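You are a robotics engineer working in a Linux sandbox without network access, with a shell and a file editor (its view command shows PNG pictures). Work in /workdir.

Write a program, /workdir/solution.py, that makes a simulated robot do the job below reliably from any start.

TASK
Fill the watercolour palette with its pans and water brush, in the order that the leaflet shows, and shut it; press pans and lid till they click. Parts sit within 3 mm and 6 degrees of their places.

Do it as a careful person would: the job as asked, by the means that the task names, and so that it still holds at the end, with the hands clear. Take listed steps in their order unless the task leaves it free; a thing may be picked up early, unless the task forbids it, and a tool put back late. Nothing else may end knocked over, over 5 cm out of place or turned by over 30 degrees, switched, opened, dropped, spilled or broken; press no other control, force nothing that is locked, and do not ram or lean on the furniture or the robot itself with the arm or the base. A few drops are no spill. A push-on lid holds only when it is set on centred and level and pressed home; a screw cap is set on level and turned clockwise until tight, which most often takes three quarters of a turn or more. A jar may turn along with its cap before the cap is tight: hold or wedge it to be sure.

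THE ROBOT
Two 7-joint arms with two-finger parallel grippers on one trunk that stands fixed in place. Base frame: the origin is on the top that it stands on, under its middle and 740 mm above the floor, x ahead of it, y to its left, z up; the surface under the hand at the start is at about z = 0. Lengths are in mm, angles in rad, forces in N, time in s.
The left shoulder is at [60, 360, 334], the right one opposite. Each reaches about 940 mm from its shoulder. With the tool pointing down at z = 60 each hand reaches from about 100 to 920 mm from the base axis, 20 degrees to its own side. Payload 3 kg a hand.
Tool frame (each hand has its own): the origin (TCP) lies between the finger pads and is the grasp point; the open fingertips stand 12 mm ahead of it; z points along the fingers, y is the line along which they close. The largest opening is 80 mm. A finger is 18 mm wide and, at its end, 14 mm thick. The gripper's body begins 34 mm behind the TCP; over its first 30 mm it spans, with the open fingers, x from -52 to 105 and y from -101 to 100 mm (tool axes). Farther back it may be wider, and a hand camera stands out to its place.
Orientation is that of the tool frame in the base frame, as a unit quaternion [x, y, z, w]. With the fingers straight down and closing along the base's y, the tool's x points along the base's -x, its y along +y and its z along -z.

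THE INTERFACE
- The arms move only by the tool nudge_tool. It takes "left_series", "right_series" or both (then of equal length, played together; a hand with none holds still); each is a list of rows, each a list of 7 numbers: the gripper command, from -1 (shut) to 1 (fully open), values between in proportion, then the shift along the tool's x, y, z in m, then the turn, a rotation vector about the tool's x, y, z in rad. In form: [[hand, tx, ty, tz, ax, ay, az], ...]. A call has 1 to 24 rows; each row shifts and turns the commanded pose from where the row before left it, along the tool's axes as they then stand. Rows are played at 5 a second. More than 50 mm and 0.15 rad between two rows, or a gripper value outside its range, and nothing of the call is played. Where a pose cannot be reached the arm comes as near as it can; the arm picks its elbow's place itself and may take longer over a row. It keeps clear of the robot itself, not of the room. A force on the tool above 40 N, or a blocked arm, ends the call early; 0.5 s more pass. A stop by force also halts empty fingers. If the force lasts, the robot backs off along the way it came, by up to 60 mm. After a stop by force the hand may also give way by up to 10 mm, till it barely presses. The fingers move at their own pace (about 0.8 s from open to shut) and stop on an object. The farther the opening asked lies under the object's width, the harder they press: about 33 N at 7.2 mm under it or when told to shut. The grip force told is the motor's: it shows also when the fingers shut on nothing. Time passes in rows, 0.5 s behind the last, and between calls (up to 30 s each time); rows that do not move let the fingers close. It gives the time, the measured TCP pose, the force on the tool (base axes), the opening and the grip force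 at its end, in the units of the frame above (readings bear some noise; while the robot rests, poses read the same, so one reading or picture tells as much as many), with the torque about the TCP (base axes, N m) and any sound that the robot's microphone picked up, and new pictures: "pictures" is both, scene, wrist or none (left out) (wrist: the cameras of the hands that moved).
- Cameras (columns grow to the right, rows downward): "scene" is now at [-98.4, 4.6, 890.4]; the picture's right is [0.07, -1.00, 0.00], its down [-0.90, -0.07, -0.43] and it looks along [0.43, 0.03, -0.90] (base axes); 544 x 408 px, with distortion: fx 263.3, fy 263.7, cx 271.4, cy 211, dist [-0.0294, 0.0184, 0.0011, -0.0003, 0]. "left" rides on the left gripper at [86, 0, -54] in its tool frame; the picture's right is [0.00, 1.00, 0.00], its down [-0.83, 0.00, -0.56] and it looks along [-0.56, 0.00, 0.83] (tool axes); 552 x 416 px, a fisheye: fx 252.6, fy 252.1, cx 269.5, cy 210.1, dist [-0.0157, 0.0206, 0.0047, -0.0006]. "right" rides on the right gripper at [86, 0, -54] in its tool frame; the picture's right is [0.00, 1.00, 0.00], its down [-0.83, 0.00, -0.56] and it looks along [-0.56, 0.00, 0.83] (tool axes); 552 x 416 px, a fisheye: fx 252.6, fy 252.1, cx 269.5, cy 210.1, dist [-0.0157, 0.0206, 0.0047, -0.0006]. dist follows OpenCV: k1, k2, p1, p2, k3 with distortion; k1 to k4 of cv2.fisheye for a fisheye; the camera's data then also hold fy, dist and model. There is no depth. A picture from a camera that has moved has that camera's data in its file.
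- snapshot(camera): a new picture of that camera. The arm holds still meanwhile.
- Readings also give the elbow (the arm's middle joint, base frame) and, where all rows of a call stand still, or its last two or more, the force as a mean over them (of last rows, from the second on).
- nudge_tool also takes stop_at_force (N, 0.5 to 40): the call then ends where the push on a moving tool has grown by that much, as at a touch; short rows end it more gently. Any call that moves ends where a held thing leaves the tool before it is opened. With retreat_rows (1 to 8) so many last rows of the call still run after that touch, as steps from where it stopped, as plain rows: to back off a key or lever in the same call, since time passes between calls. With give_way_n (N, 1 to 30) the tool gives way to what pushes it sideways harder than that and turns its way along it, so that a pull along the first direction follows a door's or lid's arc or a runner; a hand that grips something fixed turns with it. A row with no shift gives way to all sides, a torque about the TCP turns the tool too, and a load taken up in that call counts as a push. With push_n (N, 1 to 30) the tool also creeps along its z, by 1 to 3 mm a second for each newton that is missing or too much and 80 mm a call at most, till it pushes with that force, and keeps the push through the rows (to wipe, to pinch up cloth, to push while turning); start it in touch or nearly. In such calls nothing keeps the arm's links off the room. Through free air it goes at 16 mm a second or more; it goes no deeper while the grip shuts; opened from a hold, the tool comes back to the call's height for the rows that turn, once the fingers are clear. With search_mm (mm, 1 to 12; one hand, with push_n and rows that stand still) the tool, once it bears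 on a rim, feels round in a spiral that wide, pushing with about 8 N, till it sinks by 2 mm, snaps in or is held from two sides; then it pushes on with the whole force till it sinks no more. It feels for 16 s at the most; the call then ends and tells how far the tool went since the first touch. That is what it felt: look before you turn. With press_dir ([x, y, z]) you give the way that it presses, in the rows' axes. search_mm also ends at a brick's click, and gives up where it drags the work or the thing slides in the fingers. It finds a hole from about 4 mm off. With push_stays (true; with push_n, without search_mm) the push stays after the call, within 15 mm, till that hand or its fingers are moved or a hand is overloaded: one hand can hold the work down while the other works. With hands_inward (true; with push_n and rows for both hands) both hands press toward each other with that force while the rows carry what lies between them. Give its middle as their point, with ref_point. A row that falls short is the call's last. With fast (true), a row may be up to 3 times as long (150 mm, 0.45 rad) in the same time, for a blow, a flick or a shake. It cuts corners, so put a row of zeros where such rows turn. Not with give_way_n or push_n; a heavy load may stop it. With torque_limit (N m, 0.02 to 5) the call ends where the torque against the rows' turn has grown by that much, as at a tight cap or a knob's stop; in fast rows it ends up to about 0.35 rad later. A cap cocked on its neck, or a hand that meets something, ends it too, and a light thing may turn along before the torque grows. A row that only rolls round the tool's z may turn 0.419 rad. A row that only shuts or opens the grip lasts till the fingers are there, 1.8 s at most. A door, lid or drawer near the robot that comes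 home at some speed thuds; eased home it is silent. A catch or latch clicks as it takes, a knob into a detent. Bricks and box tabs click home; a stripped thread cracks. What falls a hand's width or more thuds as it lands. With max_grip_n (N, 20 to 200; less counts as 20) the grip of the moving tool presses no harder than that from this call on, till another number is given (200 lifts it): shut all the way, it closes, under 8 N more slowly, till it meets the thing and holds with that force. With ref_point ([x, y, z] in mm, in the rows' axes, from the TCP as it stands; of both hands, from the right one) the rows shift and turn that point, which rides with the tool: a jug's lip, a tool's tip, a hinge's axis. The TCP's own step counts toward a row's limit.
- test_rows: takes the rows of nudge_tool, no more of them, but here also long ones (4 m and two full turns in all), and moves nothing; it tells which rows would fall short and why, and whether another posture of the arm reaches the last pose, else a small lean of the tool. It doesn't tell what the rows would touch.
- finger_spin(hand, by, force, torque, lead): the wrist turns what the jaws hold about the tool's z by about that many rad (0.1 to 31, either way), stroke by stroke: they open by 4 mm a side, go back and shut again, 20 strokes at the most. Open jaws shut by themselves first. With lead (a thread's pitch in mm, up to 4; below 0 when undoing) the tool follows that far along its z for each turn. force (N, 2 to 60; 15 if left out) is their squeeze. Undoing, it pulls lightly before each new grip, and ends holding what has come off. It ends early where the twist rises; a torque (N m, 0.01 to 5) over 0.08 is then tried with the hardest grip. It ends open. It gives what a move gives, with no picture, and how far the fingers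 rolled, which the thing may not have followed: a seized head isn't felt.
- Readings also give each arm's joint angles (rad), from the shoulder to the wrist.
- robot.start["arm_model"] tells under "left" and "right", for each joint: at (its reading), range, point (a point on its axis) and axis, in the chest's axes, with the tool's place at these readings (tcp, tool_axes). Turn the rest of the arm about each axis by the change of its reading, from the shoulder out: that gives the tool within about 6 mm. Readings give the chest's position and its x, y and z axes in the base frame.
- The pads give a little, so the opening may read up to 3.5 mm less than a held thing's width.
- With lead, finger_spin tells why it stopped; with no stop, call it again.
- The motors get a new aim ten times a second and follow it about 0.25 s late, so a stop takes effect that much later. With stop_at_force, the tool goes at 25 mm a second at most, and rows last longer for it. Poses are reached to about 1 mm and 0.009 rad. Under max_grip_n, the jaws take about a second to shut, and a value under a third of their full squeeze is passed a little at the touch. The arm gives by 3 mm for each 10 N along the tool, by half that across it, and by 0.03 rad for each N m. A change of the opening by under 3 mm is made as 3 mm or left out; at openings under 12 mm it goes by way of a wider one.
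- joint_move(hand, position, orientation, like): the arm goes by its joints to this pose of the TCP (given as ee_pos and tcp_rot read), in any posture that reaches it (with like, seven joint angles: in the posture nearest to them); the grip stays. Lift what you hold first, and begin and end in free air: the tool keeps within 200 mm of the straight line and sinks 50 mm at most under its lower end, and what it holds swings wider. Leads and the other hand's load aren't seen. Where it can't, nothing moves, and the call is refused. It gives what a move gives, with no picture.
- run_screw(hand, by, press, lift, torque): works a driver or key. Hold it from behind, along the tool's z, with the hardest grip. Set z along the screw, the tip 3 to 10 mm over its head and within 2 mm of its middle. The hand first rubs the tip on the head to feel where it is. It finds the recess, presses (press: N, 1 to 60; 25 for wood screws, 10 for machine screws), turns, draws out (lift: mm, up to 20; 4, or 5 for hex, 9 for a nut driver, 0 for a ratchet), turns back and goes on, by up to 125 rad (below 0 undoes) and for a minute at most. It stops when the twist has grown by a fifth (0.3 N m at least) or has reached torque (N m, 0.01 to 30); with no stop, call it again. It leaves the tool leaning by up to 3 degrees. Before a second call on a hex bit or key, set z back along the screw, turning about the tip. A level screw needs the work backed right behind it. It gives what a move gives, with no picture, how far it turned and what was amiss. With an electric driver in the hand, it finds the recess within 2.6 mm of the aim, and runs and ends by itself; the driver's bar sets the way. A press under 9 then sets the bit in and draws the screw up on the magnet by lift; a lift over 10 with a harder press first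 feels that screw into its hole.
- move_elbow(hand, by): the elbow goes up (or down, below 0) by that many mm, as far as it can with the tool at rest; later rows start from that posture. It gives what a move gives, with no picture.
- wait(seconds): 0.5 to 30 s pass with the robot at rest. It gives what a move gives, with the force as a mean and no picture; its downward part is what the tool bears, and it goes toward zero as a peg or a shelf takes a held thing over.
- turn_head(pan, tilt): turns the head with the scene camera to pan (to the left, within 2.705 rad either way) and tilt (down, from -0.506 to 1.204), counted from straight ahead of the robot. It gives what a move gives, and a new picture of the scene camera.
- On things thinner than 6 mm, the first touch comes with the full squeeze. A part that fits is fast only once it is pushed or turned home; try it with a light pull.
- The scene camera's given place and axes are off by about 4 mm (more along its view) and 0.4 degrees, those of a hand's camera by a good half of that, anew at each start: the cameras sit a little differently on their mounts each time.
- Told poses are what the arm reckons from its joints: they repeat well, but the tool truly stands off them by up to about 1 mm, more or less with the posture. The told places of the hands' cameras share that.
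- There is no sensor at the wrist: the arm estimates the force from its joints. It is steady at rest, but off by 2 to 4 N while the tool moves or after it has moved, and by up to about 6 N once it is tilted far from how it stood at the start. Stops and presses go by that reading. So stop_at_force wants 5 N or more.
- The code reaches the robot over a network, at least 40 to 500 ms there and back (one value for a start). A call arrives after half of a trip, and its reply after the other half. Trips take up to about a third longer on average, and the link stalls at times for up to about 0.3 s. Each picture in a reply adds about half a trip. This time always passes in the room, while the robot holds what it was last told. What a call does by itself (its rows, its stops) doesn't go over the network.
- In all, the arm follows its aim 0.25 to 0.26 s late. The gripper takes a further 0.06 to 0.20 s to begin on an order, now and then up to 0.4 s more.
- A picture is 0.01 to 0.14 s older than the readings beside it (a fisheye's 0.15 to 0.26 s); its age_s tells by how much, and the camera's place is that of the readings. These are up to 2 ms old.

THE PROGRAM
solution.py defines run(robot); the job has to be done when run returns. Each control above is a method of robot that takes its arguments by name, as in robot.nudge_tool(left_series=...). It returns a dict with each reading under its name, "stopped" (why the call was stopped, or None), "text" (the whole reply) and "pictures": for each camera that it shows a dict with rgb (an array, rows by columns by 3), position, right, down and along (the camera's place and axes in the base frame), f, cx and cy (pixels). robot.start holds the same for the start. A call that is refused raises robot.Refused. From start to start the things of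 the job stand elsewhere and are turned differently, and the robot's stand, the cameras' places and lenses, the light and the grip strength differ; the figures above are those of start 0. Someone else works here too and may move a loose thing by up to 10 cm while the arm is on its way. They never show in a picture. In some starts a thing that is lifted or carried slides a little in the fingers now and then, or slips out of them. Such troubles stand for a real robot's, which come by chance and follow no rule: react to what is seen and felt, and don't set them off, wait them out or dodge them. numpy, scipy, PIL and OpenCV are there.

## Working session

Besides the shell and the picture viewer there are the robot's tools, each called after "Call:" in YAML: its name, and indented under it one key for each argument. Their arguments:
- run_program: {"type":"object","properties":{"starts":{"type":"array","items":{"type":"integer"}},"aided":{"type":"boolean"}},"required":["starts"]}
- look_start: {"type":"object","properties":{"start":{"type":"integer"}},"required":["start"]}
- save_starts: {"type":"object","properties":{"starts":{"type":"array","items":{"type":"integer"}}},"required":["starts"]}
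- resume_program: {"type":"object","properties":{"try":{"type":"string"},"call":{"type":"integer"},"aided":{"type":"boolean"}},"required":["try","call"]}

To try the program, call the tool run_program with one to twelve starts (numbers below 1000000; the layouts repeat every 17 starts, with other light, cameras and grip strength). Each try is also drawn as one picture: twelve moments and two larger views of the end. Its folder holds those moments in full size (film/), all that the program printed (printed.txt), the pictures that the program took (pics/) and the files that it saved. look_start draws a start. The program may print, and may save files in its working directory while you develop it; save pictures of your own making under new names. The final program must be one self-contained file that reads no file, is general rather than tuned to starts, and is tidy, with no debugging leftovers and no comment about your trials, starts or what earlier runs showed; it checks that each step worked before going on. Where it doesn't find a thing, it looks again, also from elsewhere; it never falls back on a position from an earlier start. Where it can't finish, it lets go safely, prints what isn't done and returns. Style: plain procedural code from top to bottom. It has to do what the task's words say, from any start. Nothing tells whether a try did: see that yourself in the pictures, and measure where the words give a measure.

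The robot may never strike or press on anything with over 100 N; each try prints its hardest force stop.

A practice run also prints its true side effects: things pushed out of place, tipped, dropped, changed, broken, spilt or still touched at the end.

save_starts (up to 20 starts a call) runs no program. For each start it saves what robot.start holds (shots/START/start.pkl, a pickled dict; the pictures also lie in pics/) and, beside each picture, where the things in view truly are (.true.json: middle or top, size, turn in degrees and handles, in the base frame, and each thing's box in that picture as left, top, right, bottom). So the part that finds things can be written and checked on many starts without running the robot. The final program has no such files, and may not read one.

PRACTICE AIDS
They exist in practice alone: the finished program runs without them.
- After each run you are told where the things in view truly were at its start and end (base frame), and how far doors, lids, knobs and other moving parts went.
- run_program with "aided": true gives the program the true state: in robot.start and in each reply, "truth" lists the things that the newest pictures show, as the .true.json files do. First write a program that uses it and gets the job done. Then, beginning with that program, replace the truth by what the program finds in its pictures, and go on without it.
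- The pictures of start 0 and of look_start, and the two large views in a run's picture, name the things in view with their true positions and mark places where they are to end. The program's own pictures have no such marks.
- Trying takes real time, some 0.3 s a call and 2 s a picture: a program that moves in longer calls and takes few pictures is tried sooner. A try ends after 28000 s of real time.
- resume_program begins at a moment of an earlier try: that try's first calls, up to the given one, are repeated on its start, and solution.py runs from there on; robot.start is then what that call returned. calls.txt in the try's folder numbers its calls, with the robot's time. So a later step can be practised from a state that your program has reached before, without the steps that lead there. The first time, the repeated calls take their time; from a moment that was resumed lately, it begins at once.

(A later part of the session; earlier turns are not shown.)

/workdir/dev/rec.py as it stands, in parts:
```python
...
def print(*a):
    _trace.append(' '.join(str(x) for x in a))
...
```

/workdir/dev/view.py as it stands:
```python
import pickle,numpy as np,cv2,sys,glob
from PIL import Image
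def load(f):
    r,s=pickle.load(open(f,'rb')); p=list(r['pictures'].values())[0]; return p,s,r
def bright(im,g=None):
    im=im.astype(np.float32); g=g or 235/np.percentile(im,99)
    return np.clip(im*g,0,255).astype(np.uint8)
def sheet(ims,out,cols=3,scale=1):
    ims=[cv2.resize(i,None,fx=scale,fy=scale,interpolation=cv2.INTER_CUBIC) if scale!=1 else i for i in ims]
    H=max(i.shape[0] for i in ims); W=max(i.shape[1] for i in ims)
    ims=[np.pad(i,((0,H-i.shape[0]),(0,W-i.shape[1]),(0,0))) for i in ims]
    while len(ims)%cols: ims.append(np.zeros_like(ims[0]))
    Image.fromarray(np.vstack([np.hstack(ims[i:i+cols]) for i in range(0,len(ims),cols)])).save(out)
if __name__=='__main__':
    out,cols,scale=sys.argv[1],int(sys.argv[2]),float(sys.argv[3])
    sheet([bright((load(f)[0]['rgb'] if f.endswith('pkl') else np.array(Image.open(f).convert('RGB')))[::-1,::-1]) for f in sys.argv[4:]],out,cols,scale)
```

```bash
cd /workdir/dev; cat parts/40_find.py parts/60_plan.py
```

```text
# ---------------------------------------------------------------- finding things

def hue_mask(rgb, hue, within, least):
    c = chroma(rgb)
    return (np.abs(wrap(np.angle(c) - hue)) < within) & (np.abs(c) > least)


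def leaflet_frame(x, yaw, lean, y=200.0):
    """The leaflet's face: x runs up it from its foot and z stands out towards the robot."""
    return frame((x, y, 0), turn([0, 0, yaw]) @ turn([0, lean - np.pi / 2, 0]))


def before_leaflet(leaflet, points):
    return (points - leaflet[:3, 3]) @ leaflet[:3, 2]


def find_leaflet(views):
    """The upright plane on which the print agrees best between the pictures."""
    prints = []
    for view in views:
        v, u = np.mgrid[:view['rgb'].shape[0]:4, :view['rgb'].shape[1]:4]
        free = visible(view, view['eye'] + 300 * sight_lines(view, np.c_[u.ravel(), v.ravel()]), margin=4.0)
        free = cv2.resize(free.reshape(u.shape).astype(np.float32), view['rgb'].shape[1::-1])
        light = np.log(view['rgb'] + 15)
        prints.append((cv2.GaussianBlur(light, (0, 0), 1.5) - cv2.GaussianBlur(light, (0, 0), 7)) * free[..., None])

    def disagreement(plane, step):
        grid = plane_grid(leaflet_frame(*plane), np.arange(25, 220, step), np.arange(-420, 480, step))
        seen = np.array([sample(image, project(view, grid)).ravel() for view, image in zip(views, prints)])
        products = seen @ seen.T
        return 1 - (products.sum() / np.trace(products) - 1) / (len(views) - 1)

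    best = min(product(np.arange(380, 680, 10.0), (-0.16, -0.08, 0, 0.08, 0.16), (0.45,)),
               key=lambda plane: disagreement(plane, 8.0))
    simplex = np.array(best) + np.vstack([np.zeros(3), np.diag([6, 0.04, 0.08])])
    result = minimize(disagreement, best, args=(4.0,), method='Nelder-Mead',
                      options=dict(initial_simplex=simplex, xatol=0.1, fatol=1e-4, maxfev=120))
    return leaflet_frame(*result.x) if result.fun < 0.8 else None


def read_leaflet(view, leaflet):
    """From the leaflet's view from above: the hues in the order of the wells, and whether the brush's barrel
    lies at the first well's end. None unless this picture shows the whole of that view."""
    rgb, seen = rectify(view, plane_grid(leaflet, np.arange(280, 10, -1.0), np.arange(500, -450, -1.0)))
    colours = chroma(rgb)
    inked = cv2.morphologyEx(((np.abs(colours) > 0.2) & seen).astype(np.uint8), cv2.MORPH_CLOSE, np.ones((3, 3)))
    for outline in cv2.findContours(inked, cv2.RETR_EXTERNAL, cv2.CHAIN_APPROX_SIMPLE)[0]:
        u, v, w, h = cv2.boundingRect(outline)
        if not (w > 80 and 0.85 < w / h * PALETTE[0] / PALETTE[1] < 1.15 and cv2.contourArea(outline) > 0.83 * w * h
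                and seen[max(v - 2, 0):v + h + 2, max(u - 2, 0):u + w + 2].all()):
            continue
        panel = cv2.resize(rgb[v:v + h, u:u + w], (int(PALETTE[1]), int(PALETTE[0])))
        for picture in (panel, panel[::-1, ::-1]):

            def patch(x, y, rows, columns):
                row, column = int(PALETTE[0] / 2 - x), int(PALETTE[1] / 2 - y)
                return chroma(picture[row - rows:row + rows, column - columns:column + columns].mean(axis=(0, 1)))

            swatches = np.array([patch(WELL_X, y, 7, 4) for y in WELL_YS])
            apart = np.abs(np.angle(swatches[:, None] / swatches)) + np.eye(len(swatches))
            if np.abs(swatches).min() > 0.25 and apart.min() > 0.17:
                return np.angle(swatches), abs(patch(TROUGH_X, 60, 3, 15)) > abs(patch(TROUGH_X, -60, 3, 15))
    return None


def in_work_area(job, points):
    return job.board is None or (box_distance(points, job.board, BOARD) < 130) & (before_leaflet(job.leaflet, points) > 0)


def search_shape(job, views, z, feature, parts, turns, count=1):
    """Where a pattern of rectangles (x, y, size, value) matches a feature of the things at height z."""
    xs, ys = np.arange(-40, 720, 2.0), np.arange(-320, 820, 2.0)
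    grid = plane_grid(frame((0, 0, z)), xs, ys)
    total, weight = np.zeros(grid.shape[:2]), np.full(grid.shape[:2], 1e-3)
    for view in views:
        rgb, seen = rectify(view, grid)
        near = seen * (300 / np.linalg.norm(grid - view['eye'], axis=2)) ** 3
        total, weight = total + feature(rgb, seen) * near, weight + near
    half = int(max(np.hypot(abs(x) + size[0] / 2, abs(y) + size[1] / 2) for x, y, size, _ in parts) / 2) + 1
    image = np.pad((total / weight * in_work_area(job, grid)).astype(np.float32), half)
    a, b = np.meshgrid(*[2.0 * np.arange(-half, half + 1)] * 2, indexing='ij')
    found = []
    for yaw in turns:
        pattern = np.zeros(a.shape, np.float32)
        for x, y, size, value in parts:
            pattern[(np.abs(a * np.cos(yaw) + b * np.sin(yaw) - x) < size[0] / 2)
                    & (np.abs(b * np.cos(yaw) - a * np.sin(yaw) - y) < size[1] / 2)] = value
        pattern[pattern < 0] *= pattern[pattern > 0].sum() / -pattern[pattern < 0].sum()
        match = cv2.matchTemplate(image, pattern / pattern[pattern > 0].sum(), cv2.TM_CCORR)
        i, j = np.unravel_index(match.argmax(), match.shape)
        found.append((match[i, j], xs[i], ys[j], yaw))
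    return sorted(found, reverse=True)[:count]


def find_board(job, views):
    def dark(rgb, seen):
        return rgb.max(axis=2) < 0.7 * np.percentile(rgb.max(axis=2)[seen], 80)

    match, x, y, yaw = search_shape(job, views, BOARD[2], dark, [(0, 0, BOARD[:2] + 40, -1), (0, 0, BOARD[:2], 1)],
                                    np.radians(np.arange(-90, 90, 3)))[0]
    if match < 0.3:
        raise RuntimeError('the board was not found')
    return fit_outline(views, level(x, y, BOARD[2] / 2, yaw), lambda eye: rectangle(BOARD / 2 - UP, -GREY, 8.0),
                       [8, 8, 0.1, 0.001, 0.001, 0.05], (10, 5, 3))[0]


def palette_guesses(job, views):
    parts = [(0, 0, PALETTE[:2] + 12, -1), (0, 0, PALETTE[:2] - 3, 1), (TROUGH_X, 0, TROUGH, -1)]
    parts += [(WELL_X, y, WELL, -1) for y in WELL_YS]
    found = search_shape(job, views, 15, lambda rgb, seen: hue_mask(rgb, 0.74, 0.2, 0.35), parts,
                         np.radians(np.arange(-180, 180, 4)), 4)
    return [level(x, y, BOARD[2] + PALETTE[2] / 2, yaw) for _, x, y, yaw in found]


def lid_guesses(job, views):
    def slate(rgb, seen):
        c = chroma(cv2.GaussianBlur(rgb, (0, 0), 1)) * np.exp(2.5j)
        return np.clip(c.real - np.abs(c.imag), 0, 0.25) * 4

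    found = search_shape(job, views, 20, slate, [(0, 0, LID[:2] + 26, -1), (0, 0, LID[:2] + 2, 1)],
                         np.radians(np.arange(-90, 90, 4)), 3)
    return [level(x, y, z, yaw) for _, x, y, yaw in found for z in (16, 26)]


def brush_guesses(job, views):
    barrel = BRUSH[1] / 2 - COLLAR[1]
    return [level(x, y, z, yaw + half) @ frame((0, -COLLAR[1] - barrel / 2, 0)) for z in (12, 24, 31)
            for _, x, y, yaw in search_shape(job, views, z + 1, lambda rgb, seen: hue_mask(rgb, -3.0, 0.3, 0.3),
                                             [(0, 0, (30, barrel + 20), -1), (0, 0, (12, barrel), 1)],
                                             np.radians(np.arange(-90, 90, 3)))
            for half in (0, np.pi)]


def paint_points(frames, points):
    return np.einsum('nij,kj->nki', frames[:, :3, :3], points) + frames[:, None, :3, 3]


def paint_area(view, frames):
    """How many pixels the paint of pans in these frames would fill."""
    ray = view['eye'] - frames[:, :3, 3] - PAINT[2] * frames[:, :3, 2]
    distance = np.linalg.norm(ray, axis=1)
    facing = (ray * frames[:, :3, 2]).sum(axis=1) / distance
    seen = visible(view, paint_points(frames, corners(2 * PAINT)[1::2])).all(axis=1)
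    return 4 * PAINT[0] * PAINT[1] * facing * (view['f'] / distance) ** 2 * (seen & (facing > 0.15))


def paint_match(views, masks, frames):
    """For each frame of a pan: the share of its paint and of the paint's surround that the masks cover, and
    on how many pixels that was seen."""
    frames = np.array(frames)
    inside = paint_points(frames, np.array(list(product((-0.8, -0.4, 0, 0.4, 0.8), (-0.65, 0, 0.65), (1,)))) * PAINT)
    around = paint_points(frames, rectangle(PAINT + [2.5, 2.5, 0], GREY, 6.0)[:, :3])
    areas = np.array([paint_area(view, frames) for view in views])
    weights = np.sqrt(areas) / (np.sqrt(areas).sum(axis=0) + 1e-6)
    covered = [sum(w * sample(mask, project(view, points)).mean(axis=1) for view, mask, w in zip(views, masks, weights))
               for points in (inside, around)]
    return covered[0], covered[1], areas.sum(axis=0)


def paint_masks(views, hue):
    return [hue_mask(view['rgb'], hue, 0.2, 0.3).astype(np.float32) for view in views]


def floors(job, spot, margin=0.0):
    """The heights at which a pan could stand within the margin of a spot."""
    heights = [0.0]
    for T, size, depths in ((job.board, BOARD, (0,)), (job.places.get('lid'), LID, (0,)),
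                            (job.places['palette'], PALETTE, (0, 3.5) + (-8,) * bool(job.done))):
        outside = np.inf if T is None else box_distance(spot, T, [*size[:2], 200])
        if outside < margin:
            heights = heights * bool(outside > -margin) + [T[2, 3] + size[2] / 2 - depth for depth in depths]
    return heights


def pan_guesses(job, views, hue):
    """Frames of a pan, upright, on its side or leaning, that would explain patches of this hue."""
    masks, yaws = paint_masks(views, hue), np.radians(np.arange(0, 360, 15))
    stances = [[turn([0, 0, yaw]) @ turn(tip) for yaw in yaws for tip in tips]
               for tips in ([[0, 0, 0]], [[np.pi / 2, 0, 0], [0, np.pi / 2, 0]], [[0.45, 0, 0], [0, 0.3, 0]])]
    guesses = []
    for view, mask in zip(views, masks):
        _, _, stats, middles = cv2.connectedComponentsWithStats(mask.astype(np.uint8), connectivity=4)
        for pixels, middle in zip(stats[1:, cv2.CC_STAT_AREA], middles[1:]):
            if pixels < 25:
                continue
            spot = on_height(view, middle, 17)
            full = 4 * PAINT[0] * PAINT[1] * (view['f'] / np.linalg.norm(spot - view['eye'])) ** 2
            if not (0.12 * full < pixels < 1.8 * full and in_work_area(job, spot)[0] and visible(view, spot)[0]):
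                continue
            for rarity, turns in enumerate(stances):
                frames = [frame(place - PAINT[2] * R[:, 2], R) for floor in floors(job, spot[0], 20) for R in turns
                          for place in on_height(view, middle, floor + np.abs(R[2]) @ PAN / 2 + PAINT[2] * R[2, 2])]
                inside, around, seen = paint_match(views, masks, frames)
                merit = (inside - around) * np.minimum(seen / 300, 1) ** 0.25 - 0.05 * rarity
                guesses.append((merit.max(), frames[merit.argmax()]))
    return [T for merit, T in sorted(guesses, key=lambda guess: -guess[0])[:6] if merit > 0.4]


def foot(pan):
    points = apply(pan, corners(PAN))
    return points[points[:, 2] < points[:, 2].min() + 0.1].mean(axis=0)


def along_sight(T, eye, rise):
    """A frame moved along the line of sight till it lies so much higher."""
    return frame(T[:3, 3] + (eye - T[:3, 3]) * rise / (eye[2] - T[2, 3]), T[:3, :3])


def propped(job, pan, name):
    """Whether there is something beside a leaning pan that it could lean on."""
    return any(T[2, 3] + size[2] / 2 > foot(pan)[2] + 2 and box_distance(apply(pan, corners(PAN)), T, size).min() < 8
               for T, size in obstacles(job, name))


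def fit_pan(job, views, name, guess):
    """The best of the ways in which a pan near the guess could rest: on a face, or leaning on something."""
    hue, axis = job.hues[name], np.abs(guess[2, :3]).argmax()
    masks = paint_masks(views, hue)

    def fit(start, spread, reaches):
        return fit_outline(views, start, lambda eye: pan_edges(eye, hue, guess[2, :3]), spread, reaches)[:2]

    free = fit(guess, [5, 5, 2.5, 0.25, 0.25, 0.3], (3, 2, 1, 1))[0]
    eye = max(views, key=lambda view: paint_area(view, free[None])[0])['eye']
    flat = frame(free[:3, 3], turn(-tilt_to(free[:3, axis] * np.sign(free[2, axis]))) @ free[:3, :3])
    fits = [(guess, 0.0)]
    for start, spread in ((flat, [3, 3, 0.2, 0.003, 0.003, 0.2]), (free, [3, 3, 0.7, 0.1, 0.1, 0.2])):
        for floor in floors(job, foot(start), 9):
            T, share = fit(along_sight(start, eye, floor - foot(start)[2]), spread, (2.5, 1.5, 1, 1))
            (inside,), (around,), (pixels,) = paint_match(views, masks, [T])
            merit = max((inside - around) * (0.6 + 0.4 * share), 0.6 * share * (inside > 0.8)) * (pixels > 60)
            if T[2, 2] < 0.5 and all(angle_between(view['eye'] - T[:3, 3], T[:3, 2]) > 1.0 for view in views):
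                merit = max(merit, 0.6 * share)
            rarity = 0.03 * (T[2, 2] < 0.5) + 0.08 * (start is free) + 0.06 * (abs(floor - foot(guess)[2]) > 2)
            if floor in floors(job, foot(T), 6) and (start is flat or propped(job, T, name)):
                fits.append((T, merit - rarity))
    return max(fits, key=lambda fit: fit[1])


def fit_palette(job, views, guess):
    filled, brush = [job.hues[name] for name in PANS if name in job.done], 'brush' in job.done
    blockers = [(views[-1]['tool'] @ job.grip, SIZES[job.held])] if job.held else []
    blockers += [(guess @ frame(HOMES[name] - UP), SIZES[name]) for name in job.done]
    T, share, hits = fit_outline(views, level(*guess[:2, 3], BOARD[2] + PALETTE[2] / 2, heading(guess)),
                                 lambda eye: palette_edges(eye, filled, brush), [6, 6, 2, 0.004, 0.004, 0.1],
                                 (4, 2, 1, 1), blockers=blockers)
    return T, (share - 0.15) * (hits > 35)


def fit_thing(job, views, name, guess):
    """The frame of a thing that lies near the guess, and how well the pictures bear it out, from 0 to 1.
    The lid and the brush keep the height of the guess, and lie level, unless they clearly lie otherwise."""
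    if name == 'palette':
        return fit_palette(job, views, guess)
    if name in PANS:
        return fit_pan(job, views, name, guess)
    model, faint, roll = (lid_edges, 0.025, 1) if name == 'lid' else (brush_edges, 0.06, 0.01)
    if angle_between(guess[:3, 2], UP) < 0.07:
        guess = level(*guess[:3, 3], heading(guess))
    kept, freed = (fit_outline(views, guess, model, [6, 6, z, tilt, tilt * roll, 0.1], (6, 4, 2, 1.2, 1.2), faint,
                               axes=guess[:3, :3]) for z, tilt in ((0.5, 0.003), (5, 0.15)))
    T, share, hits = freed if freed[1] > kept[1] + 0.15 else kept
    return T, share * (hits > 25)


def find_thing(job, views, name):
    """The frame of a thing that may lie anywhere in the pictures, or None."""
    if name in PANS:
        guesses, least = pan_guesses(job, views, job.hues[name]), 0.65
    else:
        guesses, least = {'palette': palette_guesses, 'lid': lid_guesses, 'brush': brush_guesses}[name](job, views), 0.4
    T, merit = max((fit_thing(job, views, name, guess) for guess in guesses), key=lambda fit: fit[1], default=(None, 0))
    return T if merit > least else None


def bright_patch(light, size):
    """(contrast, row, column, yaw) of the patch of this size that is most clearly brighter than all its sides."""
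    found = []
    for yaw in np.radians(np.arange(0, 180, 10)):
        R, steps = turn([0, 0, yaw])[:2, :2], []
        for axis, sign in product((0, 1), (1, -1)):
            out, run = sign * R[:, axis], R[:, 1 - axis] * (size[1 - axis] / 2 - 3)
            steps.append(sum(s * np.roll(light, -np.rint(out * (size[axis] / 2 - 2 * s) + k * run).astype(int), (0, 1))
                             for k in (-1, 0, 1) for s in (1, -1)))
        contrast = np.nan_to_num(np.min(steps, axis=0))
        found.append((contrast.max(), *np.unravel_index(contrast.argmax(), contrast.shape), yaw))
    return max(found)


def find_bare_pan(job, views, name):
    """The frame of a pan in the last picture that turns its paint away from all of them, or None."""
    view, xs, fits = views[-1], np.arange(-220, 221.0), []
    v, u = np.mgrid[:view['rgb'].shape[0], :view['rgb'].shape[1]]
    ground = on_height(view, np.c_[u.ravel(), v.ravel()], 3)
    free = visible(view, ground, [(T, size + 4) for T, size in obstacles(job, name)[:-1]]) & in_work_area(job, ground)
    free &= np.linalg.norm(ground - view['eye'], axis=1) < 340
    light = np.where(free.reshape(u.shape), np.log(view['rgb'].min(axis=2) + 10), np.nan).astype(np.float32)
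    for floor, tip in product((0, BOARD[2]), ([np.pi, 0, 0], [np.pi / 2, 0, 0], [0, np.pi / 2, 0])):
        size = np.abs(turn(tip)) @ PAN
        grid = plane_grid(frame((*view['eye'][:2], floor + size[2])), xs, xs)
        _, row, column, yaw = bright_patch(cv2.GaussianBlur(sample(light, project(view, grid)), (3, 3), 1), 0.97 * size)
        for half in (0, np.pi):
            guess = frame(grid[row, column] - size[2] / 2 * UP, turn([0, 0, yaw + half]) @ turn(tip))
            T, merit = fit_pan(job, [view], name, guess)
            fits.append((T, merit - sum(paint_area(other, T[None])[0] for other in views) / 500))
    T, merit = max(fits, key=lambda fit: fit[1])
    print('   bare', round(merit, 2), brief(T))  # dev
    return T if merit > 0.45 else None


def refit(job, views, name):
    """Updates a thing's place, and tells whether it still lay where it was last seen."""
    before = job.places[name]
    T, merit = (None, 0) if before is None else fit_thing(job, views, name, before)
    found = find_thing(job, views, name) if merit < (0.65 if name in PANS else 0.4) else None
    job.places[name] = T = found if found is not None or merit < 0.4 else T
    print('   refit', name, round(merit, 2), found is not None, brief(T))  # dev
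    return T is not None and before is not None and np.linalg.norm(T[:3, 3] - before[:3, 3]) < 12


def fit_grip(job, view, height=None):
    """Updates where the held thing sits in the fingers. Its pitch changes only if the picture leaves no doubt.
    One picture tells little of a pan's height: unless that is given, a pan that shows much lower has slid down."""
    name, tool = job.held, view['tool']
    before = tool @ job.grip
    if name in PANS:
        model, spread, faint = lambda eye: held_pan_edges(eye, job.hues[name]), [0.05, 4, 0.1, 0.005, 0.001, 0.001], 0.05
    elif name == 'lid':
        model, spread, faint = lid_edges, [0.3, 0.5, 0.6, 0.01, 0.004, 0.02], 0.025
    else:
        model, spread, faint = brush_edges, [0.3, 6, 1.5, 0.05, 0.001, 0.02], 0.06
    fits = [(fit_outline([view], before @ frame((0, shift, 0), turn([pitch, 0, 0])), model, spread, (3, 2, 1, 1), faint,
                         axes=before[:3, :3], margin=0.0), 0.02 * abs(shift) + 0.2 * (pitch != 0) + 0.2 * abs(pitch))
            for shift, pitch in product((0, -5, 5), (0, -0.05, 0.05, -0.12, 0.12, -0.25, 0.25, -0.45, 0.45))]
    T, share, hits = max(fits, key=lambda fit: fit[0][1] - fit[1])[0]
    nearer, ray = (T[:3, 3] - before[:3, 3]) @ tool[:3, 0], view['eye'] - T[:3, 3]
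    if height is not None:
        T = along_sight(T, view['eye'], height - T[2, 3])
    elif name in PANS and nearer > 1.3:
        T = along_sight(T, view['eye'], -nearer * ray[2] / (ray @ tool[:3, 0]))
    print('   grip', name, round(share, 2), hits, brief(np.linalg.inv(tool @ job.grip) @ T))  # dev
    if share < (0.33 if name == 'lid' else 0.5) or hits < 20:
        raise RuntimeError(f'{name} does not show where it was gripped')
    job.grip = np.linalg.inv(tool) @ T


# ---------------------------------------------------------------- choosing grips and places

def obstacles(job, *but):
    """Frames and sizes of all that lies about, but for the named things."""
    boxes = [(T, SIZES[name]) for name, T in job.places.items() if T is not None and name not in but]
    if 'palette' not in but and job.places['palette'] is not None:
        boxes += [(job.places['palette'] @ frame(HOMES[name]), SIZES[name]) for name in job.done]
    return boxes + job.rests + [(job.board, BOARD - 3 * UP)]


def grips(name, T):
    """Ways to take a thing, as (cost, tool frame, opening, grip). A lean above 0 lifts the camera."""
    R = T[:3, :3]
    upright = np.abs(R[2]).argmax() if name in PANS else 2
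    up = R[:, upright] * np.sign(R[2, upright])
    if name in PANS:
        axes = [axis for axis in (0, 1) if axis != upright]
        options = product(axes, (0, 0.35, -0.35, 0.7, -0.7), (0,), (0,), (-0.8, -0.6, *LEANS, 1.1, 1.3),
                          ((1, 15), (4, 15), (1, 9), (4, 9), (-1.5, 9)))
    elif name == 'lid':
        options = product((0,), (0,), (0, 15, -15, 30, -30), (0,), LEANS[:7], ((1, 20), (1, 12)))
    else:
        options = product((0,), (0,), (0, 10, -10, 20, -20, 56, -56), (0, 0.17, -0.17, 0.3, -0.3), LEANS[:7],
                          ((3.5, 18), (3.5, 10)))
    for (axis, skew, shift, roll, lean, (depth, slack)), sign in product(options, (1, -1)):
        rolled = turn(R[:, 1] * roll)
        closing, above = rolled @ turn(up * skew) @ R[:, axis] * sign, rolled @ up
        along = turn(closing * lean) @ -above
        place = (T[:3, 3] + R[:, 1] * shift + above * (12 * np.cos(lean) + 9 * abs(np.sin(lean)) - depth)
                 + 2 * np.sign(lean) * np.cross(closing, above))
        tool = frame(place, np.c_[np.cross(closing, along), closing, along])
        cost = (2 * abs(skew) + abs(shift) / 60 + abs(roll) + max(lean, -1.6 * lean) + angle_between(along, -UP)
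                + 0.4 * (slack < 15) - 0.05 * depth)
        opening = min(OPEN, np.abs(closing @ rolled @ R) @ SIZES[name] + slack)
        yield cost, tool, round(opening), np.linalg.inv(tool) @ frame(T[:3, 3], rolled @ R)


def lies_level(job, name):
    return name == 'brush' or job.places[name][2, 2] > 0.997


def fits_well(grip):
    """Whether a pan is held by its ends, near its middle, and so that the fingers stay off the palette."""
    tool = np.linalg.inv(grip)
    tips = tool[2, 3] + 12 * tool[2, 2] - 9 * abs(tool[2, 0])
    return abs(tool[0, 1]) > 0.99 and tool[2, 0] > -0.08 and tool[2, 2] < -0.65 and -2.5 < tips < 3.5 and abs(tool[1, 3]) < 7


def seats(job, name):
    """The frames, in the palette's, in which a thing is at home, with their cost."""
    if name == 'brush':
        return [(2 * abs(roll), frame(HOMES[name], turn([0, 0, 0 if job.barrel_first else np.pi]) @ turn([0, roll, 0])))
                for roll in (0, 0.15, -0.15, 0.3, -0.3)]
    return [(0, frame(HOMES[name], turn([0, 0, yaw]))) for yaw in (0, np.pi)]


def home_pose(job, arm, name, grip, seat):
    """The pose that sets the held thing home; the brush is let go with the fingers just above the pans."""
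    pose = pose_for(arm, job.places['palette'] @ seat @ np.linalg.inv(grip))
    return raised(pose, hand_points(18), job.places['palette'][2, 3] + 13.3) if name == 'brush' else pose


def ways_home(job, arm, name, grip):
    """(cost, pose, seat) for taking a thing home in this grip, best first. A pan is seen best with the hand
    leaning and the camera over the empty wells."""
    ways = []
    for cost, seat in seats(job, name) if name not in PANS or fits_well(grip) else ():
        if strain(arm, job.places['palette'] @ seat @ np.linalg.inv(grip)) < 0.55:
            pose = home_pose(job, arm, name, grip, seat)
            tool = tool_frame(pose)
            gap = room(job, tool, hand_points(round(min(OPEN, SIZES[name][0] + 8))), obstacles(job, name, 'palette'))
            if name in PANS:
                cost += 4 * abs(tool[2, 0] - 0.5) + 2 * (tool[:3, 0] @ job.places['palette'][:3, 1] > 0)
            if gap > 1.5:
                ways.append((cost + 2 * strain(arm, tool) + 3 / gap, pose, seat))
    return sorted(ways, key=lambda way: way[0])


def best_ways_home(job, name):
    """(cost, arm, pose) for taking a thing home in the best grips that there are."""
    ways = [(cost + way[0] + 0.5 * (arm is LEFT), arm, way[1])
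            for cost, _, _, grip in sorted(grips(name, np.eye(4)), key=lambda option: option[0])
            if grip[1, 0] > 0.9 or name == 'brush' for arm in (RIGHT, LEFT) for way in ways_home(job, arm, name, grip)]
    return sorted(ways, key=lambda way: way[0])[:12]


def rest_leans(grip):
    """(cost, lean) for setting a thing down so that it comes to lie upright or, failing that, on its side."""
    leans = []
    for lean in LEANS:
        tip = angle_between(DOWN @ turn([0, lean, 0]) @ grip[:3, 2], UP)
        if tip < 0.72 or abs(tip - np.pi / 2) < 0.37:
            leans.append((2.3 + 0.5 * abs(lean) + (2 * tip if tip < 0.72 else 5 + 6 * abs(tip - np.pi / 2)), lean))
    return leans


def free_spots(job, name):
    """(cost, place) for spots on the board where a thing can lie in line with the palette, clear of the rest,
    and be taken home from."""
    outline = np.array(list(product((-0.5, 0, 0.5), np.linspace(-0.5, 0.5, 9), (0,)))) * SIZES[name]
    boxes, ways, home = obstacles(job, name), best_ways_home(job, name), apply(job.places['palette'], HOMES[name])
    for x, y in product(np.arange(-80, 70, 20), np.arange(-200, 201, 20)):
        spot = apply(job.board, (x, y, (BOARD[2] + SIZES[name][2]) / 2))
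        points = apply(level(*spot, heading(job.places['palette'])), outline)
        gap = min(box_distance(points, T, size).min() for T, size in boxes[:-1])
        if gap > 15 and box_distance(points, job.board, [*BOARD[:2], 100]).max() < -8:
            tools = ((cost, arm, frame(spot - home + UP) @ tool_frame(pose)) for cost, arm, pose in ways)
            onward = next((cost + strain(arm, tool) for cost, arm, tool in tools if strain(arm, tool) < 0.7
                           and room(job, tool, hand_points(round(SIZES[name][0] + 15)), boxes) > 3), 20)
            again = np.linalg.norm(spot - job.source[:3, 3]) < 30
            yield onward + again + max(0, 2 - gap / 25) + np.linalg.norm(spot - home) / 500, spot


def ways_down(job):
    """Poses for setting the held thing down where it can be taken afresh, best first; last, where it came from."""
    name, arm, points, palette, ways = job.held, job.arm, loaded_points(job), job.places['palette'], []
    spots = list(free_spots(job, name)) if name != 'brush' and palette is not None else []
    for (onward, spot), (cost, lean), quarter in product(spots, sorted(rest_leans(job.grip))[:4], range(4)):
        R = turn([0, 0, heading(palette) + quarter * np.pi / 2]) @ DOWN @ turn([0, lean, 0])
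        tool = frame(np.r_[(spot - R @ job.grip[:3, 3])[:2], BOARD[2] + 1 - (points @ R[2]).min()], R)
        crosswise = abs((R @ job.grip[:3, 0]) @ palette[:3, 1])
        if (name in PANS or crosswise < 0.2) and strain(arm, tool) < np.inf:
            pose = pose_for(arm, tool)
            ways.append((cost + onward + strain(arm, tool) + 0.5 * crosswise + 0.03 * abs(pose[5] - job.pose[5]), pose))
    boxes, opened = obstacles(job, name), hand_points(round(min(OPEN, width(job) + 9)))
    poses = (pose for _, pose in sorted(ways, key=lambda way: way[0]) if room(job, tool_frame(pose), opened, boxes) > 2)
    return [*islice(poses, 25), lifted(pose_for(arm, job.source @ np.linalg.inv(job.grip)), 0.5)]


def pick_plans(job, name):
    """(cost, arm, pose, opening, grip, home pose or None) for the best ways to take a thing. Only what lies
    level is taken straight home."""
    options, afresh = [], min((way[0] for way in best_ways_home(job, name)), default=0) + job.regrips
    for cost, tool, opening, grip in grips(name, job.places[name]):
        down = afresh + min(rest_leans(grip), default=(np.inf,))[0] if name != 'brush' else np.inf
        for arm in (RIGHT, LEFT):
            total = cost + strain(arm, tool) + 0.5 * (arm is LEFT)
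            if total < np.inf and strain(arm, tool @ frame((0, 0, -65))) < np.inf:
                ways = ways_home(job, arm, name, grip) if lies_level(job, name) else []
                onward, home = min([(down, None)] + [way[:2] for way in ways], key=lambda way: way[0])
                total += onward + 0.5 * sum(angle_between(tool[:3, 1], other) < 0.2 for other in job.tried)
                options += [(total, arm, tool, opening, grip, home)] * bool(total < np.inf)
    boxes, plans = obstacles(job, name), []
    for cost, arm, tool, opening, grip, home in sorted(options, key=lambda option: option[0]):
        if sum(plan[1] is arm for plan in plans) < 50 and room(job, tool, hand_points(opening), boxes) > 2:
            gap = min(room(job, tool @ frame((0, 0, -back)), hand_points(opening), boxes) for back in (10, 25, 65))
            plans += [(cost, arm, pose_for(arm, tool), opening, grip, home)] * bool(gap > 2)
    return plans


def hindrance(job, name):
    """The lid or a pan that leaves the fingers no room at this thing or at its home. None if there is none."""
    for other in [None] + [other for other in ('lid', *PANS) if other != name and job.places.get(other) is not None]:
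        without = SimpleNamespace(**dict(vars(job), places={**job.places, other: None}))
        if best_ways_home(without, name) and pick_plans(without, name):
            return other
    return None
```

```bash
cd /workdir/dev; cat parts/10_geo.py parts/20_cam.py parts/30_models.py; cat build.sh rec.py sm.py; ls /workdir /workdir/tries 2>/dev/null | tail -30
```

```text
# ---------------------------------------------------------------- geometry

def turn(vector):
    return Rotation.from_rotvec(vector).as_matrix()


def frame(place=(0, 0, 0), axes=np.eye(3)):
    T = np.eye(4)
    T[:3, :3], T[:3, 3] = axes, place
    return T


def apply(T, points):
    return np.asarray(points, float) @ T[:3, :3].T + T[:3, 3]


def heading(T):
    return np.arctan2(T[1, 0], T[0, 0])


def level(x, y, z, yaw):
    return frame((x, y, z), turn([0, 0, yaw]))


def wrap(angle, near=0.0):
    return near + (angle - near + np.pi) % (2 * np.pi) - np.pi


def angle_between(a, b):
    return np.arctan2(np.linalg.norm(np.cross(a, b)), np.dot(a, b))


def tilt_to(up):
    """The shortest turn that takes the vertical to the given direction."""
    axis = np.array([-up[1], up[0], 0.0])
    return axis * angle_between(up, UP) / max(np.linalg.norm(axis), 1e-9)


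def corners(size):
    return np.array(list(product((-0.5, 0.5), repeat=3))) * size


def box_distance(points, T, size):
    d = np.abs(apply(np.linalg.inv(T), points)) - np.asarray(size) / 2
    return np.linalg.norm(np.maximum(d, 0), axis=-1) + np.minimum(d.max(axis=-1), 0)


def crosses(eye, points, low, high):
    """Which sight lines from the eye to the points pass through the box."""
    d = points - eye + 1e-9
    a, b = (np.asarray(low) - eye) / d, (np.asarray(high) - eye) / d
    enter, leave = np.minimum(a, b).max(axis=-1), np.maximum(a, b).min(axis=-1)
    return (enter < leave) & (enter < 1) & (leave > 0)


def hand_boxes(opening):
    """Fingers, body and camera as (low, high) corners in the tool frame."""
    h = opening / 2
    return [((-9, h, -8), (9, h + 14, 12)), ((-9, -h - 14, -8), (9, -h, 12)),
            ((-11, h + 4, -34), (11, h + 27, -8)), ((-11, -h - 27, -34), (11, -h - 4, -8)),
            ((-26, -92, -115), (26, 92, -34)), ((-10, -103, -115), (0, 103, -34)), ((-52, -16, -82), (-26, 16, -42)),
            ((-65, -65, -220), (65, 65, -115)), ((26, -15, -90), (110, 15, -44))]


# ---------------------------------------------------------------- pictures

def develop(picture, opening):
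    """A picture with its white balanced, and with the frame and opening of the hand that took it."""
    view = dict(picture, opening=opening, eye=np.asarray(picture['position'], float))
    view['axes'] = np.array([picture['right'], picture['down'], picture['along']], float)
    axes = Rotation.from_matrix(view['axes'].T @ CAMERA_AXES).as_matrix()
    view['tool'] = frame(view['eye'] - axes @ CAMERA_PLACE, axes)
    rgb = picture['rgb'].astype(np.float32)
    lit = rgb[::4, ::4].reshape(-1, 3)
    lit = lit[(lit.min(axis=1) > 25) & (lit.max(axis=1) < 250)]
    tint = lit / lit.mean(axis=1, keepdims=True)
    white = np.ones(3)
    for reach in (0.35, 0.2, 0.12):
        near = np.abs(tint / white - 1).max(axis=1) < reach
        white = np.median(tint[near], axis=0) if near.any() else white
    view['rgb'] = cv2.GaussianBlur(rgb / white.astype(np.float32), (0, 0), 0.6)
    return view


def moved_view(view, T):
    return dict(view, eye=apply(T, view['eye']), axes=view['axes'] @ T[:3, :3].T)


def project(view, points):
    x, y, z = np.moveaxis((points - view['eye']) @ view['axes'].T, -1, 0)
    r = np.hypot(x, y) + 1e-9
    t = np.arctan2(r, z)
    s = t * np.polyval([*view['dist'][3::-1], 1], t * t) / r
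    return np.stack([view['cx'] + view['f'] * x * s, view['cy'] + view['fy'] * y * s], axis=-1)


def sight_lines(view, pixels):
    K = np.array([[view['f'], 0, view['cx']], [0, view['fy'], view['cy']], [0, 0, 1.0]])
    flat = cv2.fisheye.undistortPoints(np.asarray(pixels, float).reshape(-1, 1, 2), K,
                                       np.array(view['dist'][:4], float)).reshape(-1, 2)
    d = np.c_[flat, np.ones(len(flat))] @ view['axes']
    return d / np.linalg.norm(d, axis=1, keepdims=True)


def on_height(view, pixels, z):
    d = sight_lines(view, pixels)
    return view['eye'] + d * ((z - view['eye'][2]) / np.minimum(d[:, 2:], -0.02))


def visible(view, points, blockers=(), margin=2.0):
    """Which points are in the picture and behind neither the hand nor a blocker."""
    rows, columns = view['rgb'].shape[:2]
    u, v = np.moveaxis(project(view, points), -1, 0)
    seen = (np.hypot(u - columns / 2, v - rows / 2) < 0.48 * columns) & (v > 3) & (v < rows - 4)
    back = np.linalg.inv(view['tool'])
    eye, local = apply(back, view['eye']), apply(back, points)
    for low, high in hand_boxes(view['opening'])[:6] if margin is not None else ():
        seen &= ~crosses(eye, local, np.subtract(low, margin), np.add(high, margin))
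    for T, size in blockers:
        back, half = np.linalg.inv(T), np.asarray(size) / 2 + 0.5
        seen &= ~crosses(apply(back, view['eye']), apply(back, points), -half, half)
    return seen


def sample(image, pixels):
    p = pixels.astype(np.float32).reshape(-1, pixels.shape[-2], 2)
    out = cv2.remap(image, p[..., 0], p[..., 1], cv2.INTER_LINEAR, borderMode=cv2.BORDER_REPLICATE)
    return out.reshape(pixels.shape[:-1] + image.shape[2:])


def plane_grid(T, xs, ys):
    X, Y = np.meshgrid(xs, ys, indexing='ij')
    return apply(T, np.stack([X, Y, np.zeros_like(X)], axis=-1))


def rectify(view, grid):
    return sample(view['rgb'], project(view, grid)), visible(view, grid)


def chroma(rgb):
    """Colour without brightness, as a complex number: its angle is the hue, its size the saturation."""
    r, g, b = np.moveaxis(np.asarray(rgb, np.float32), -1, 0)
    return (r - (g + b) / 2 + 0.866j * (g - b)) / (np.maximum(np.maximum(r, g), b) + 4)


def channel(hue):
    """Weights for red, green and blue that respond to this hue and not to grey."""
    return np.cos(hue - np.array([0, 2, 4]) * np.pi / 3)


# ---------------------------------------------------------------- fitting outlines

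def edge(a, b, outward, weights, step=2.0):
    """Samples of a straight edge across which the weighted colour falls in the outward direction."""
    a, b = np.asarray(a, float), np.asarray(b, float)
    length = np.linalg.norm(b - a)
    n = max(2, int(length / step))
    points = a + np.outer((np.arange(n) + 0.5) / n, b - a)
    return np.c_[points, np.tile(np.r_[(b - a) / length, outward, weights], (n, 1))]


def find_edges(view, T, samples, reach, blockers, margin):
    """For each visible sample: its point, where its edge lies in the picture, the normal there, the
    pixels per mm and the contrast."""
    samples = samples[visible(view, apply(T, samples[:, :3]), blockers, margin)]
    if not len(samples):
        return None
    points = apply(T, samples[:, :3])
    pixel = project(view, points)
    along = project(view, points + samples[:, 3:6] @ T[:3, :3].T * 0.1) - pixel
    along /= np.linalg.norm(along, axis=1, keepdims=True) + 1e-9
    normal = along[:, ::-1] * [1, -1]
    outward = project(view, points + samples[:, 6:9] @ T[:3, :3].T * 0.1) - pixel
    normal *= np.sign((normal * outward).sum(axis=1, keepdims=True))
    scale = view['f'] / np.linalg.norm(points - view['eye'], axis=1)
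    window = np.maximum(reach * scale, 1.5)
    offsets = np.arange(-int(2 * window.max()) - 3, int(2 * window.max()) + 4) * 0.5
    line = pixel[:, None] + offsets[:, None] * normal[:, None]
    rgb = sum(sample(view['rgb'], line + s * along[:, None]) for s in (-1, 0, 1)) / 3
    profile = (rgb * samples[:, None, 9:12]).sum(axis=2)
    fall, offsets = profile[:, :-2] - profile[:, 2:], offsets[1:-1]
    peak = (fall[:, 1:-1] >= fall[:, :-2]) & (fall[:, 1:-1] > fall[:, 2:])
    nearness = np.clip(1 - 0.6 * (offsets[1:-1] / window[:, None]) ** 2, 0, 1)
    merit = fall[:, 1:-1] * peak * nearness
    i, k = np.arange(len(points)), merit.argmax(axis=1) + 1
    a, b, c = fall[i, k - 1], fall[i, k], fall[i, k + 1]
    offset = offsets[k] + 0.25 * np.clip((c - a) / np.maximum(2 * b - a - c, 1e-6), -1, 1)
    contrast = np.where(merit.max(axis=1) > 0, b, 0) / (rgb[i, k + 1].max(axis=1) + 8)
    return samples[:, :3], pixel + offset[:, None] * normal, normal, scale, contrast


def shifted(T, change, axes):
    return frame(T[:3, 3] + axes @ change[:3], turn(axes @ change[3:]) @ T[:3, :3])


def fit_outline(views, guess, model, spread, reaches, faint=0.06, blockers=(), axes=np.eye(3), margin=2.0):
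    """Moves a thing's frame till its edges lie on those in the pictures. model gives the edges as seen from
    a place in the thing's frame; spread is how far the guess is trusted along and about the axes.
    Returns the frame, and the share and number of the visible samples that found their edge."""
    change, spread, hits = np.zeros(6), np.asarray(spread, float), np.zeros(0)
    steps = np.diag([0.05] * 3 + [0.001] * 3)
    for reach in reaches:
        T = shifted(guess, change, axes)
        found = [(v, find_edges(v, T, model(apply(np.linalg.inv(T), v['eye'])), reach, blockers, margin))
                 for v in views]
        found = [(v, e) for v, e in found if e is not None]
        if not found:
            return guess, 0.0, 0

        def misses(c):
            moved = shifted(guess, c, axes)
            return np.concatenate([((project(v, apply(moved, e[0])) - e[1]) * e[2]).sum(axis=1) for v, e in found])

        scale, contrast = (np.concatenate([e[k] for _, e in found]) for k in (3, 4))
        noise = np.hypot(0.35, 0.15 * scale)
        clear = np.clip(contrast / faint - 0.5, 0, 1)
        miss = misses(change)
        J = np.stack([(misses(change + s) - miss) / s.sum() for s in steps], axis=1)
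        step = np.zeros(6)
        for width in (0.6, 0.4, 0.25, 0.15):
            weight = clear / noise ** 2 / (1 + ((miss + J @ step) / np.maximum(width * reach * scale, noise)) ** 2) / 4
            step = -np.linalg.solve(J.T @ (J * weight[:, None]) + np.diag(spread ** -2),
                                    J.T @ (weight * miss) + change / spread ** 2)
        change = change + step
        hits = (np.abs(miss + J @ step) < 2.2 * noise) & (clear > 0.5)
    return shifted(guess, change, axes), hits.mean(), int(hits.sum())


def pad_edges(opening):
    dark, h = -np.ones(3) / 3, opening / 2
    return np.vstack([edge(np.multiply(a, (1, s, 1)), np.multiply(b, (1, s, 1)), np.multiply(out, (1, s, 1)), dark, 1.0)
                      for s in (1, -1) for a, b, out in (
                          ((PAD[0], h + PAD[1], PAD[2] + 2), (PAD[0], h + PAD[1], PAD[3] - 1), (0, 1, 0)),
                          ((PAD[0] - 1, h + PAD[1], PAD[2]), (2 - PAD[0], h + PAD[1], PAD[2]), (0, 1, 0)),
                          ((PAD[0], h + 2, PAD[3]), (PAD[0], h + PAD[1] - 1, PAD[3]), (0, 0, 1)),
                          ((-PAD[0], h + 3, PAD[2]), (-PAD[0], h + PAD[1] - 1, PAD[2]), (0, 0, -1)))])


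def mount_error(view):
    """The camera's shift on the hand, from where the open finger pads show. None if they are unclear."""
    tool = view['tool']
    edges, along, right = pad_edges(view['opening']), view['axes'][2], view['axes'][0]
    fits = [fit_outline([view], frame(tool[:3, 3] + a * along + b * right, tool[:3, :3]), lambda eye: edges,
                        [5, 5, 5, 0.003, 0.003, 0.003], (4, 2.5, 1.5, 1), faint=0.1, axes=tool[:3, :3], margin=None)
            for a, b in ((0, 0), (5, 0), (-5, 0), (2, 3), (2, -3))]
    seen, share, _ = max(fits, key=lambda fit: fit[1])
    return apply(np.linalg.inv(seen), tool[:3, 3]) if share > 0.75 else None


def palette_edges(eye, filled, brush):
    """The gold borders of the empty wells and trough, the palette's outline, and the paint in the filled wells."""
    pockets = [(WELL_X, y, WELL) for y in WELL_YS[len(filled):]] + [(TROUGH_X, 0, TROUGH)] * (not brush)
    top = PALETTE[2] / 2
    samples = [rectangle(PAINT, channel(hue), 2.5) + np.r_[HOMES[name], np.zeros(9)] for name, hue in zip(PANS, filled)]
    for axis, sign in product((0, 1), (1, -1)):
        out, run = sign * np.eye(3)[axis], np.eye(3)[1 - axis]
        for x, y, size in pockets:
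            middle = np.array([x, y, top]) - out * size[axis] / 2
            if (eye - middle) @ out > 0.1 * eye[2]:
                middle[2] -= 3.4
            samples.append(edge(middle - run * (size[1 - axis] / 2 - 1.5), middle + run * (size[1 - axis] / 2 - 1.5),
                                out, GOLD))
        middle = max((out * half[axis] + UP * z for half, z in PALETTE_STEPS),
                     key=lambda p: (p - eye) @ out / (eye[2] - p[2]))
        samples.append(edge(middle - run * (PALETTE[1 - axis] / 2 - 7), middle + run * (PALETTE[1 - axis] / 2 - 7),
                            out, GOLD, 3.0))
    return np.vstack(samples)


def rectangle(half, weights, step=1.5):
    x, y, z = half
    return np.vstack([edge((s * x, 1.5 - y, z), (s * x, y - 1.5, z), (s, 0, 0), weights, step) for s in (1, -1)]
                     + [edge((1.5 - x, s * y, z), (x - 1.5, s * y, z), (0, s, 0), weights, step) for s in (1, -1)])


def pan_edges(eye, hue, up):
    """The border of the paint, and of a pan that isn't upright the white, tapering face that lies up."""
    facing = eye[2] - PAINT[2] > (0.3 if up[2] < 0.5 else 0.1) * np.linalg.norm(eye)
    samples = [rectangle(PAINT, channel(hue))[:None if facing else 0]]
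    if up[2] < 0.5:
        axis = np.abs(up).argmax()
        face = rectangle(np.roll(PAN / 2, 2 - axis) * [1, 1, np.sign(up[axis])], GREY)
        face = np.hstack([np.roll(part, axis - 2, axis=1) for part in np.hsplit(face, 4)])
        face[:, :2] *= 0.97 + 0.004 * face[:, 2:3]
        samples.append(face)
    return np.vstack(samples)


def held_pan_edges(eye, hue):
    """The long edges of the paint, of which the rim hides the near one; its ends lie in shadow."""
    near = np.sign(eye[1])
    return np.vstack([edge((-10, side * PAINT[1], z), (10, side * PAINT[1], z), (0, side, 0), channel(hue), 1.0)
                      for side, z in ((near, PAN[2] / 2), (-near, PAINT[2]))])


def lid_edges(eye):
    """The lid's top, and the foot of the walls that face the camera, which are darker than the rest. An end that
    is seen at a grazing angle is left out."""
    samples = []
    for axis, sign in product((0, 1), (1, -1)):
        out, run = sign * np.eye(3)[axis], np.eye(3)[1 - axis] * (LID[1 - axis] / 2 - 4)
        facing = eye @ out - LID[axis] / 2 > 0.1 * eye[2]
        for z, weights in ((1, GREY), (-1, -GREY)) if facing else ((1, SLATE),):
            middle = (out + z * UP) * LID / 2
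            if not axis or angle_between(eye - middle, UP) < 1.2:
                samples.append(edge(middle - run, middle + run, out, weights, 1.2 if axis else 2.5))
    return np.vstack(samples)


def brush_edges(eye):
    """The barrel, which lies towards +y, the collar and the cap."""
    y, r, end = np.array([0, 1.0, 0]), BRUSH[0] / 2, BRUSH[1] / 2
    front = eye * [1, 0, 1] / np.hypot(eye[0], eye[2])
    side = np.cross(y, front)
    samples = [edge(s * r * side + a * y, s * r * side + b * y, s * side, weights, 2.5)
               for s in (1, -1) for a, b, weights in ((COLLAR[1] + 2, end - 6, TEAL), (-66, COLLAR[0] - 2, GREY))]
    for at, lift, out, weights in ((COLLAR[1], r, -1, TEAL), (COLLAR[0], r, 1, GREY),
                                   (-end, 4.2 * np.sign(eye[1] + end), -1, GREY),
                                   (end - 0.8, 3.5 * np.sign(end - eye[1]), 1, TEAL)):
        middle = at * y + lift * front
        samples.append(edge(middle - 2.2 * side, middle + 2.2 * side, out * y, weights, 0.5))
    return np.vstack(samples)
#!/bin/bash
cd /workdir/dev
if [ "$1" = final ]; then cat parts/*.py | grep -v '# dev$' > ../solution.py; else cat parts/*.py brief.py rec.py > ../solution.py; fi
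python -m py_compile ../solution.py; wc -l ../solution.py


# ---- development wrapper: records every call
import pickle as _pickle, builtins as _b
_trace = []
def print(*a):
    _trace.append(' '.join(str(x) for x in a))
class _Rec:
    def __init__(self, robot):
        self._r = robot; self.start = robot.start; self.Refused = robot.Refused; self.log = [('start', {}, dict(robot.start))]
    def __getattr__(self, name):
        f = getattr(self._r, name)
        def call(**kw):
            try: r = f(**kw)
            except self._r.Refused as e:
                self.log.append((name, kw, str(e))); raise
            self.log.append((name, kw, dict(r)))
            if name == 'snapshot': _trace.append('      [pic %d call %d]' % (sum(l[0] == name for l in self.log) - 1, len(self.log) - 1))
            return r
        return call
_run = run
def run(robot):
    rec = _Rec(robot)
    try: _run(rec)
    finally:
        _pickle.dump(rec.log, open('rec.pkl', 'wb'))
        open('trace.txt', 'w').write('\n'.join(_trace).replace(']\n   ', '] ') + '\n')
        _b.print('\n'.join([l for l in _trace if 'looking again' in l or l.startswith('Stopped')][-4:] + _trace[-1:]))
import sys,re,glob,os
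for d in sorted(sum([glob.glob('/workdir/runs/'+a) for a in sys.argv[1:]],[])):
    if not os.path.exists(d+'/trace.txt'): continue
    t=open(d+'/trace.txt').read()
    out=[]
    for seg in re.split(r'DONE .*\n',t):
        ev=''
        for m in re.finditer(r'plan \w+ ?\d? (l|r)|held |down |sink \([^)]*\) \[([^\]]*)\]|lookout|looking again|fingertips|press \[[^\]]*\] \[([^\]]*)\] True|sits',seg):
            s=m.group(0)
            ev+= m.group(1) if s.startswith('plan') else '' if s=='held ' else 'v' if s=='down ' else ' s%.1f'%float(m.group(2).split()[2]) if s.startswith('sink') else 'o' if s=='lookout' else '!' if s=='looking again' else 'F' if s=='fingertips' else '' if s=='sits' else ' c%.0f'%float(m.group(3).replace(',',' ').split()[2])
        out.append(ev)
    print(os.path.basename(d),'|'.join(out))
/workdir:
__pycache__
dev
dump.py
pics
runs
shots
solution.py
start0
```

```bash
cd /workdir/dev; cat rl.py calls.py tr.sh; ls ../runs | tail -12; python - <<'E'
import pickle,glob,re,collections
c=collections.Counter()
for d in sorted(glob.glob('/workdir/runs/0[12][0-9]*')):
    try: log=pickle.load(open(d+'/rec.pkl','rb'))
    except Exception as e: continue
    for n,kw,r in log:
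        if isinstance(r,dict):
            for l in r.get('text','').split('\n'):
                if 'heard' in l or 'sound' in l: c[(n,re.sub(r'[\d.]+','#',l))]+=1
for k,v in c.most_common(): print(v,k)
E
```

```text
import pickle,numpy as np
from view import sheet,bright
np.set_printoptions(precision=2,suppress=True,linewidth=170)
def log(run): return pickle.load(open(f'/workdir/runs/{run}/rec.pkl','rb'))
def shots(run):
    L=log(run); out=[]; last=L[0][2]
    for i,(n,kw,r) in enumerate(L):
        if isinstance(r,str): continue
        if 'left_ee_pos' in r: last=r
        if i and r.get('pictures'):
            for h,c in r['pictures'].items():
                c=dict(c); c.update(hand=h,reading=last,truth=r.get('truth'),call=i); out.append(c)
    return out
def show(cs,out='/tmp/a.png',cols=3,scale=1): sheet([bright(c['rgb'][::-1,::-1]) for c in cs],out,cols,scale)
import sys; from rl import *
from scipy.spatial.transform import Rotation
L=log(sys.argv[1]); a,b=int(sys.argv[2]),int(sys.argv[3])
for i in range(a,b):
    n,kw,r=L[i]
    if isinstance(r,str): print(i,n,'REFUSED',r[:150]); continue
    if n=='nudge_tool':
        h='left' if 'left_series' in kw else 'right'; rows=np.array(kw[h+'_series'])
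        print(i,h[0],len(rows),'g%.0f'%((rows[-1,0]+1)*40),(rows[:,1:4].sum(0)*1000).round(1),{k:v for k,v in kw.items() if 'series' not in k} or '','->',r[h+'_ee_pos'],'F',r[h+'_force'],'w',r[h+'_gripper_width'],'j',np.round(r[h+'_joint angles'],2).tolist() if len(sys.argv)>4 else '',(r['stopped'] or '')[:90],'SNAP' if 'snap' in r['text'] else '')
    else: print(i,n, r['text'][:200] if n=='test_rows' and 'short' in r['text'] else '')
#!/bin/bash
# usage: tr.sh run from-pattern count
sed 's/^ *//; s/\]    \[/] [/g; s/    \[/\n[/g; s/ False (/ (/; s/ -0\.0\([ )]\)/ 0\1/g; s/ 0\.0\([ )]\)/ 0\1/g; s/  */ /g' /workdir/runs/$1/trace.txt | awk -v p="$2" -v n="$3" '$0~p&&!s{s=1} s&&n-->0' | cut -c1-170
018_start10
018_start11
018_start14
018_start5
019_start5
020_start12
020_start13
020_start15
020_start16
020_start5
020_start8
020_start9
177 ('nudge_tool', 'heard: snap')
14 ('nudge_tool', 'heard: pop')
```

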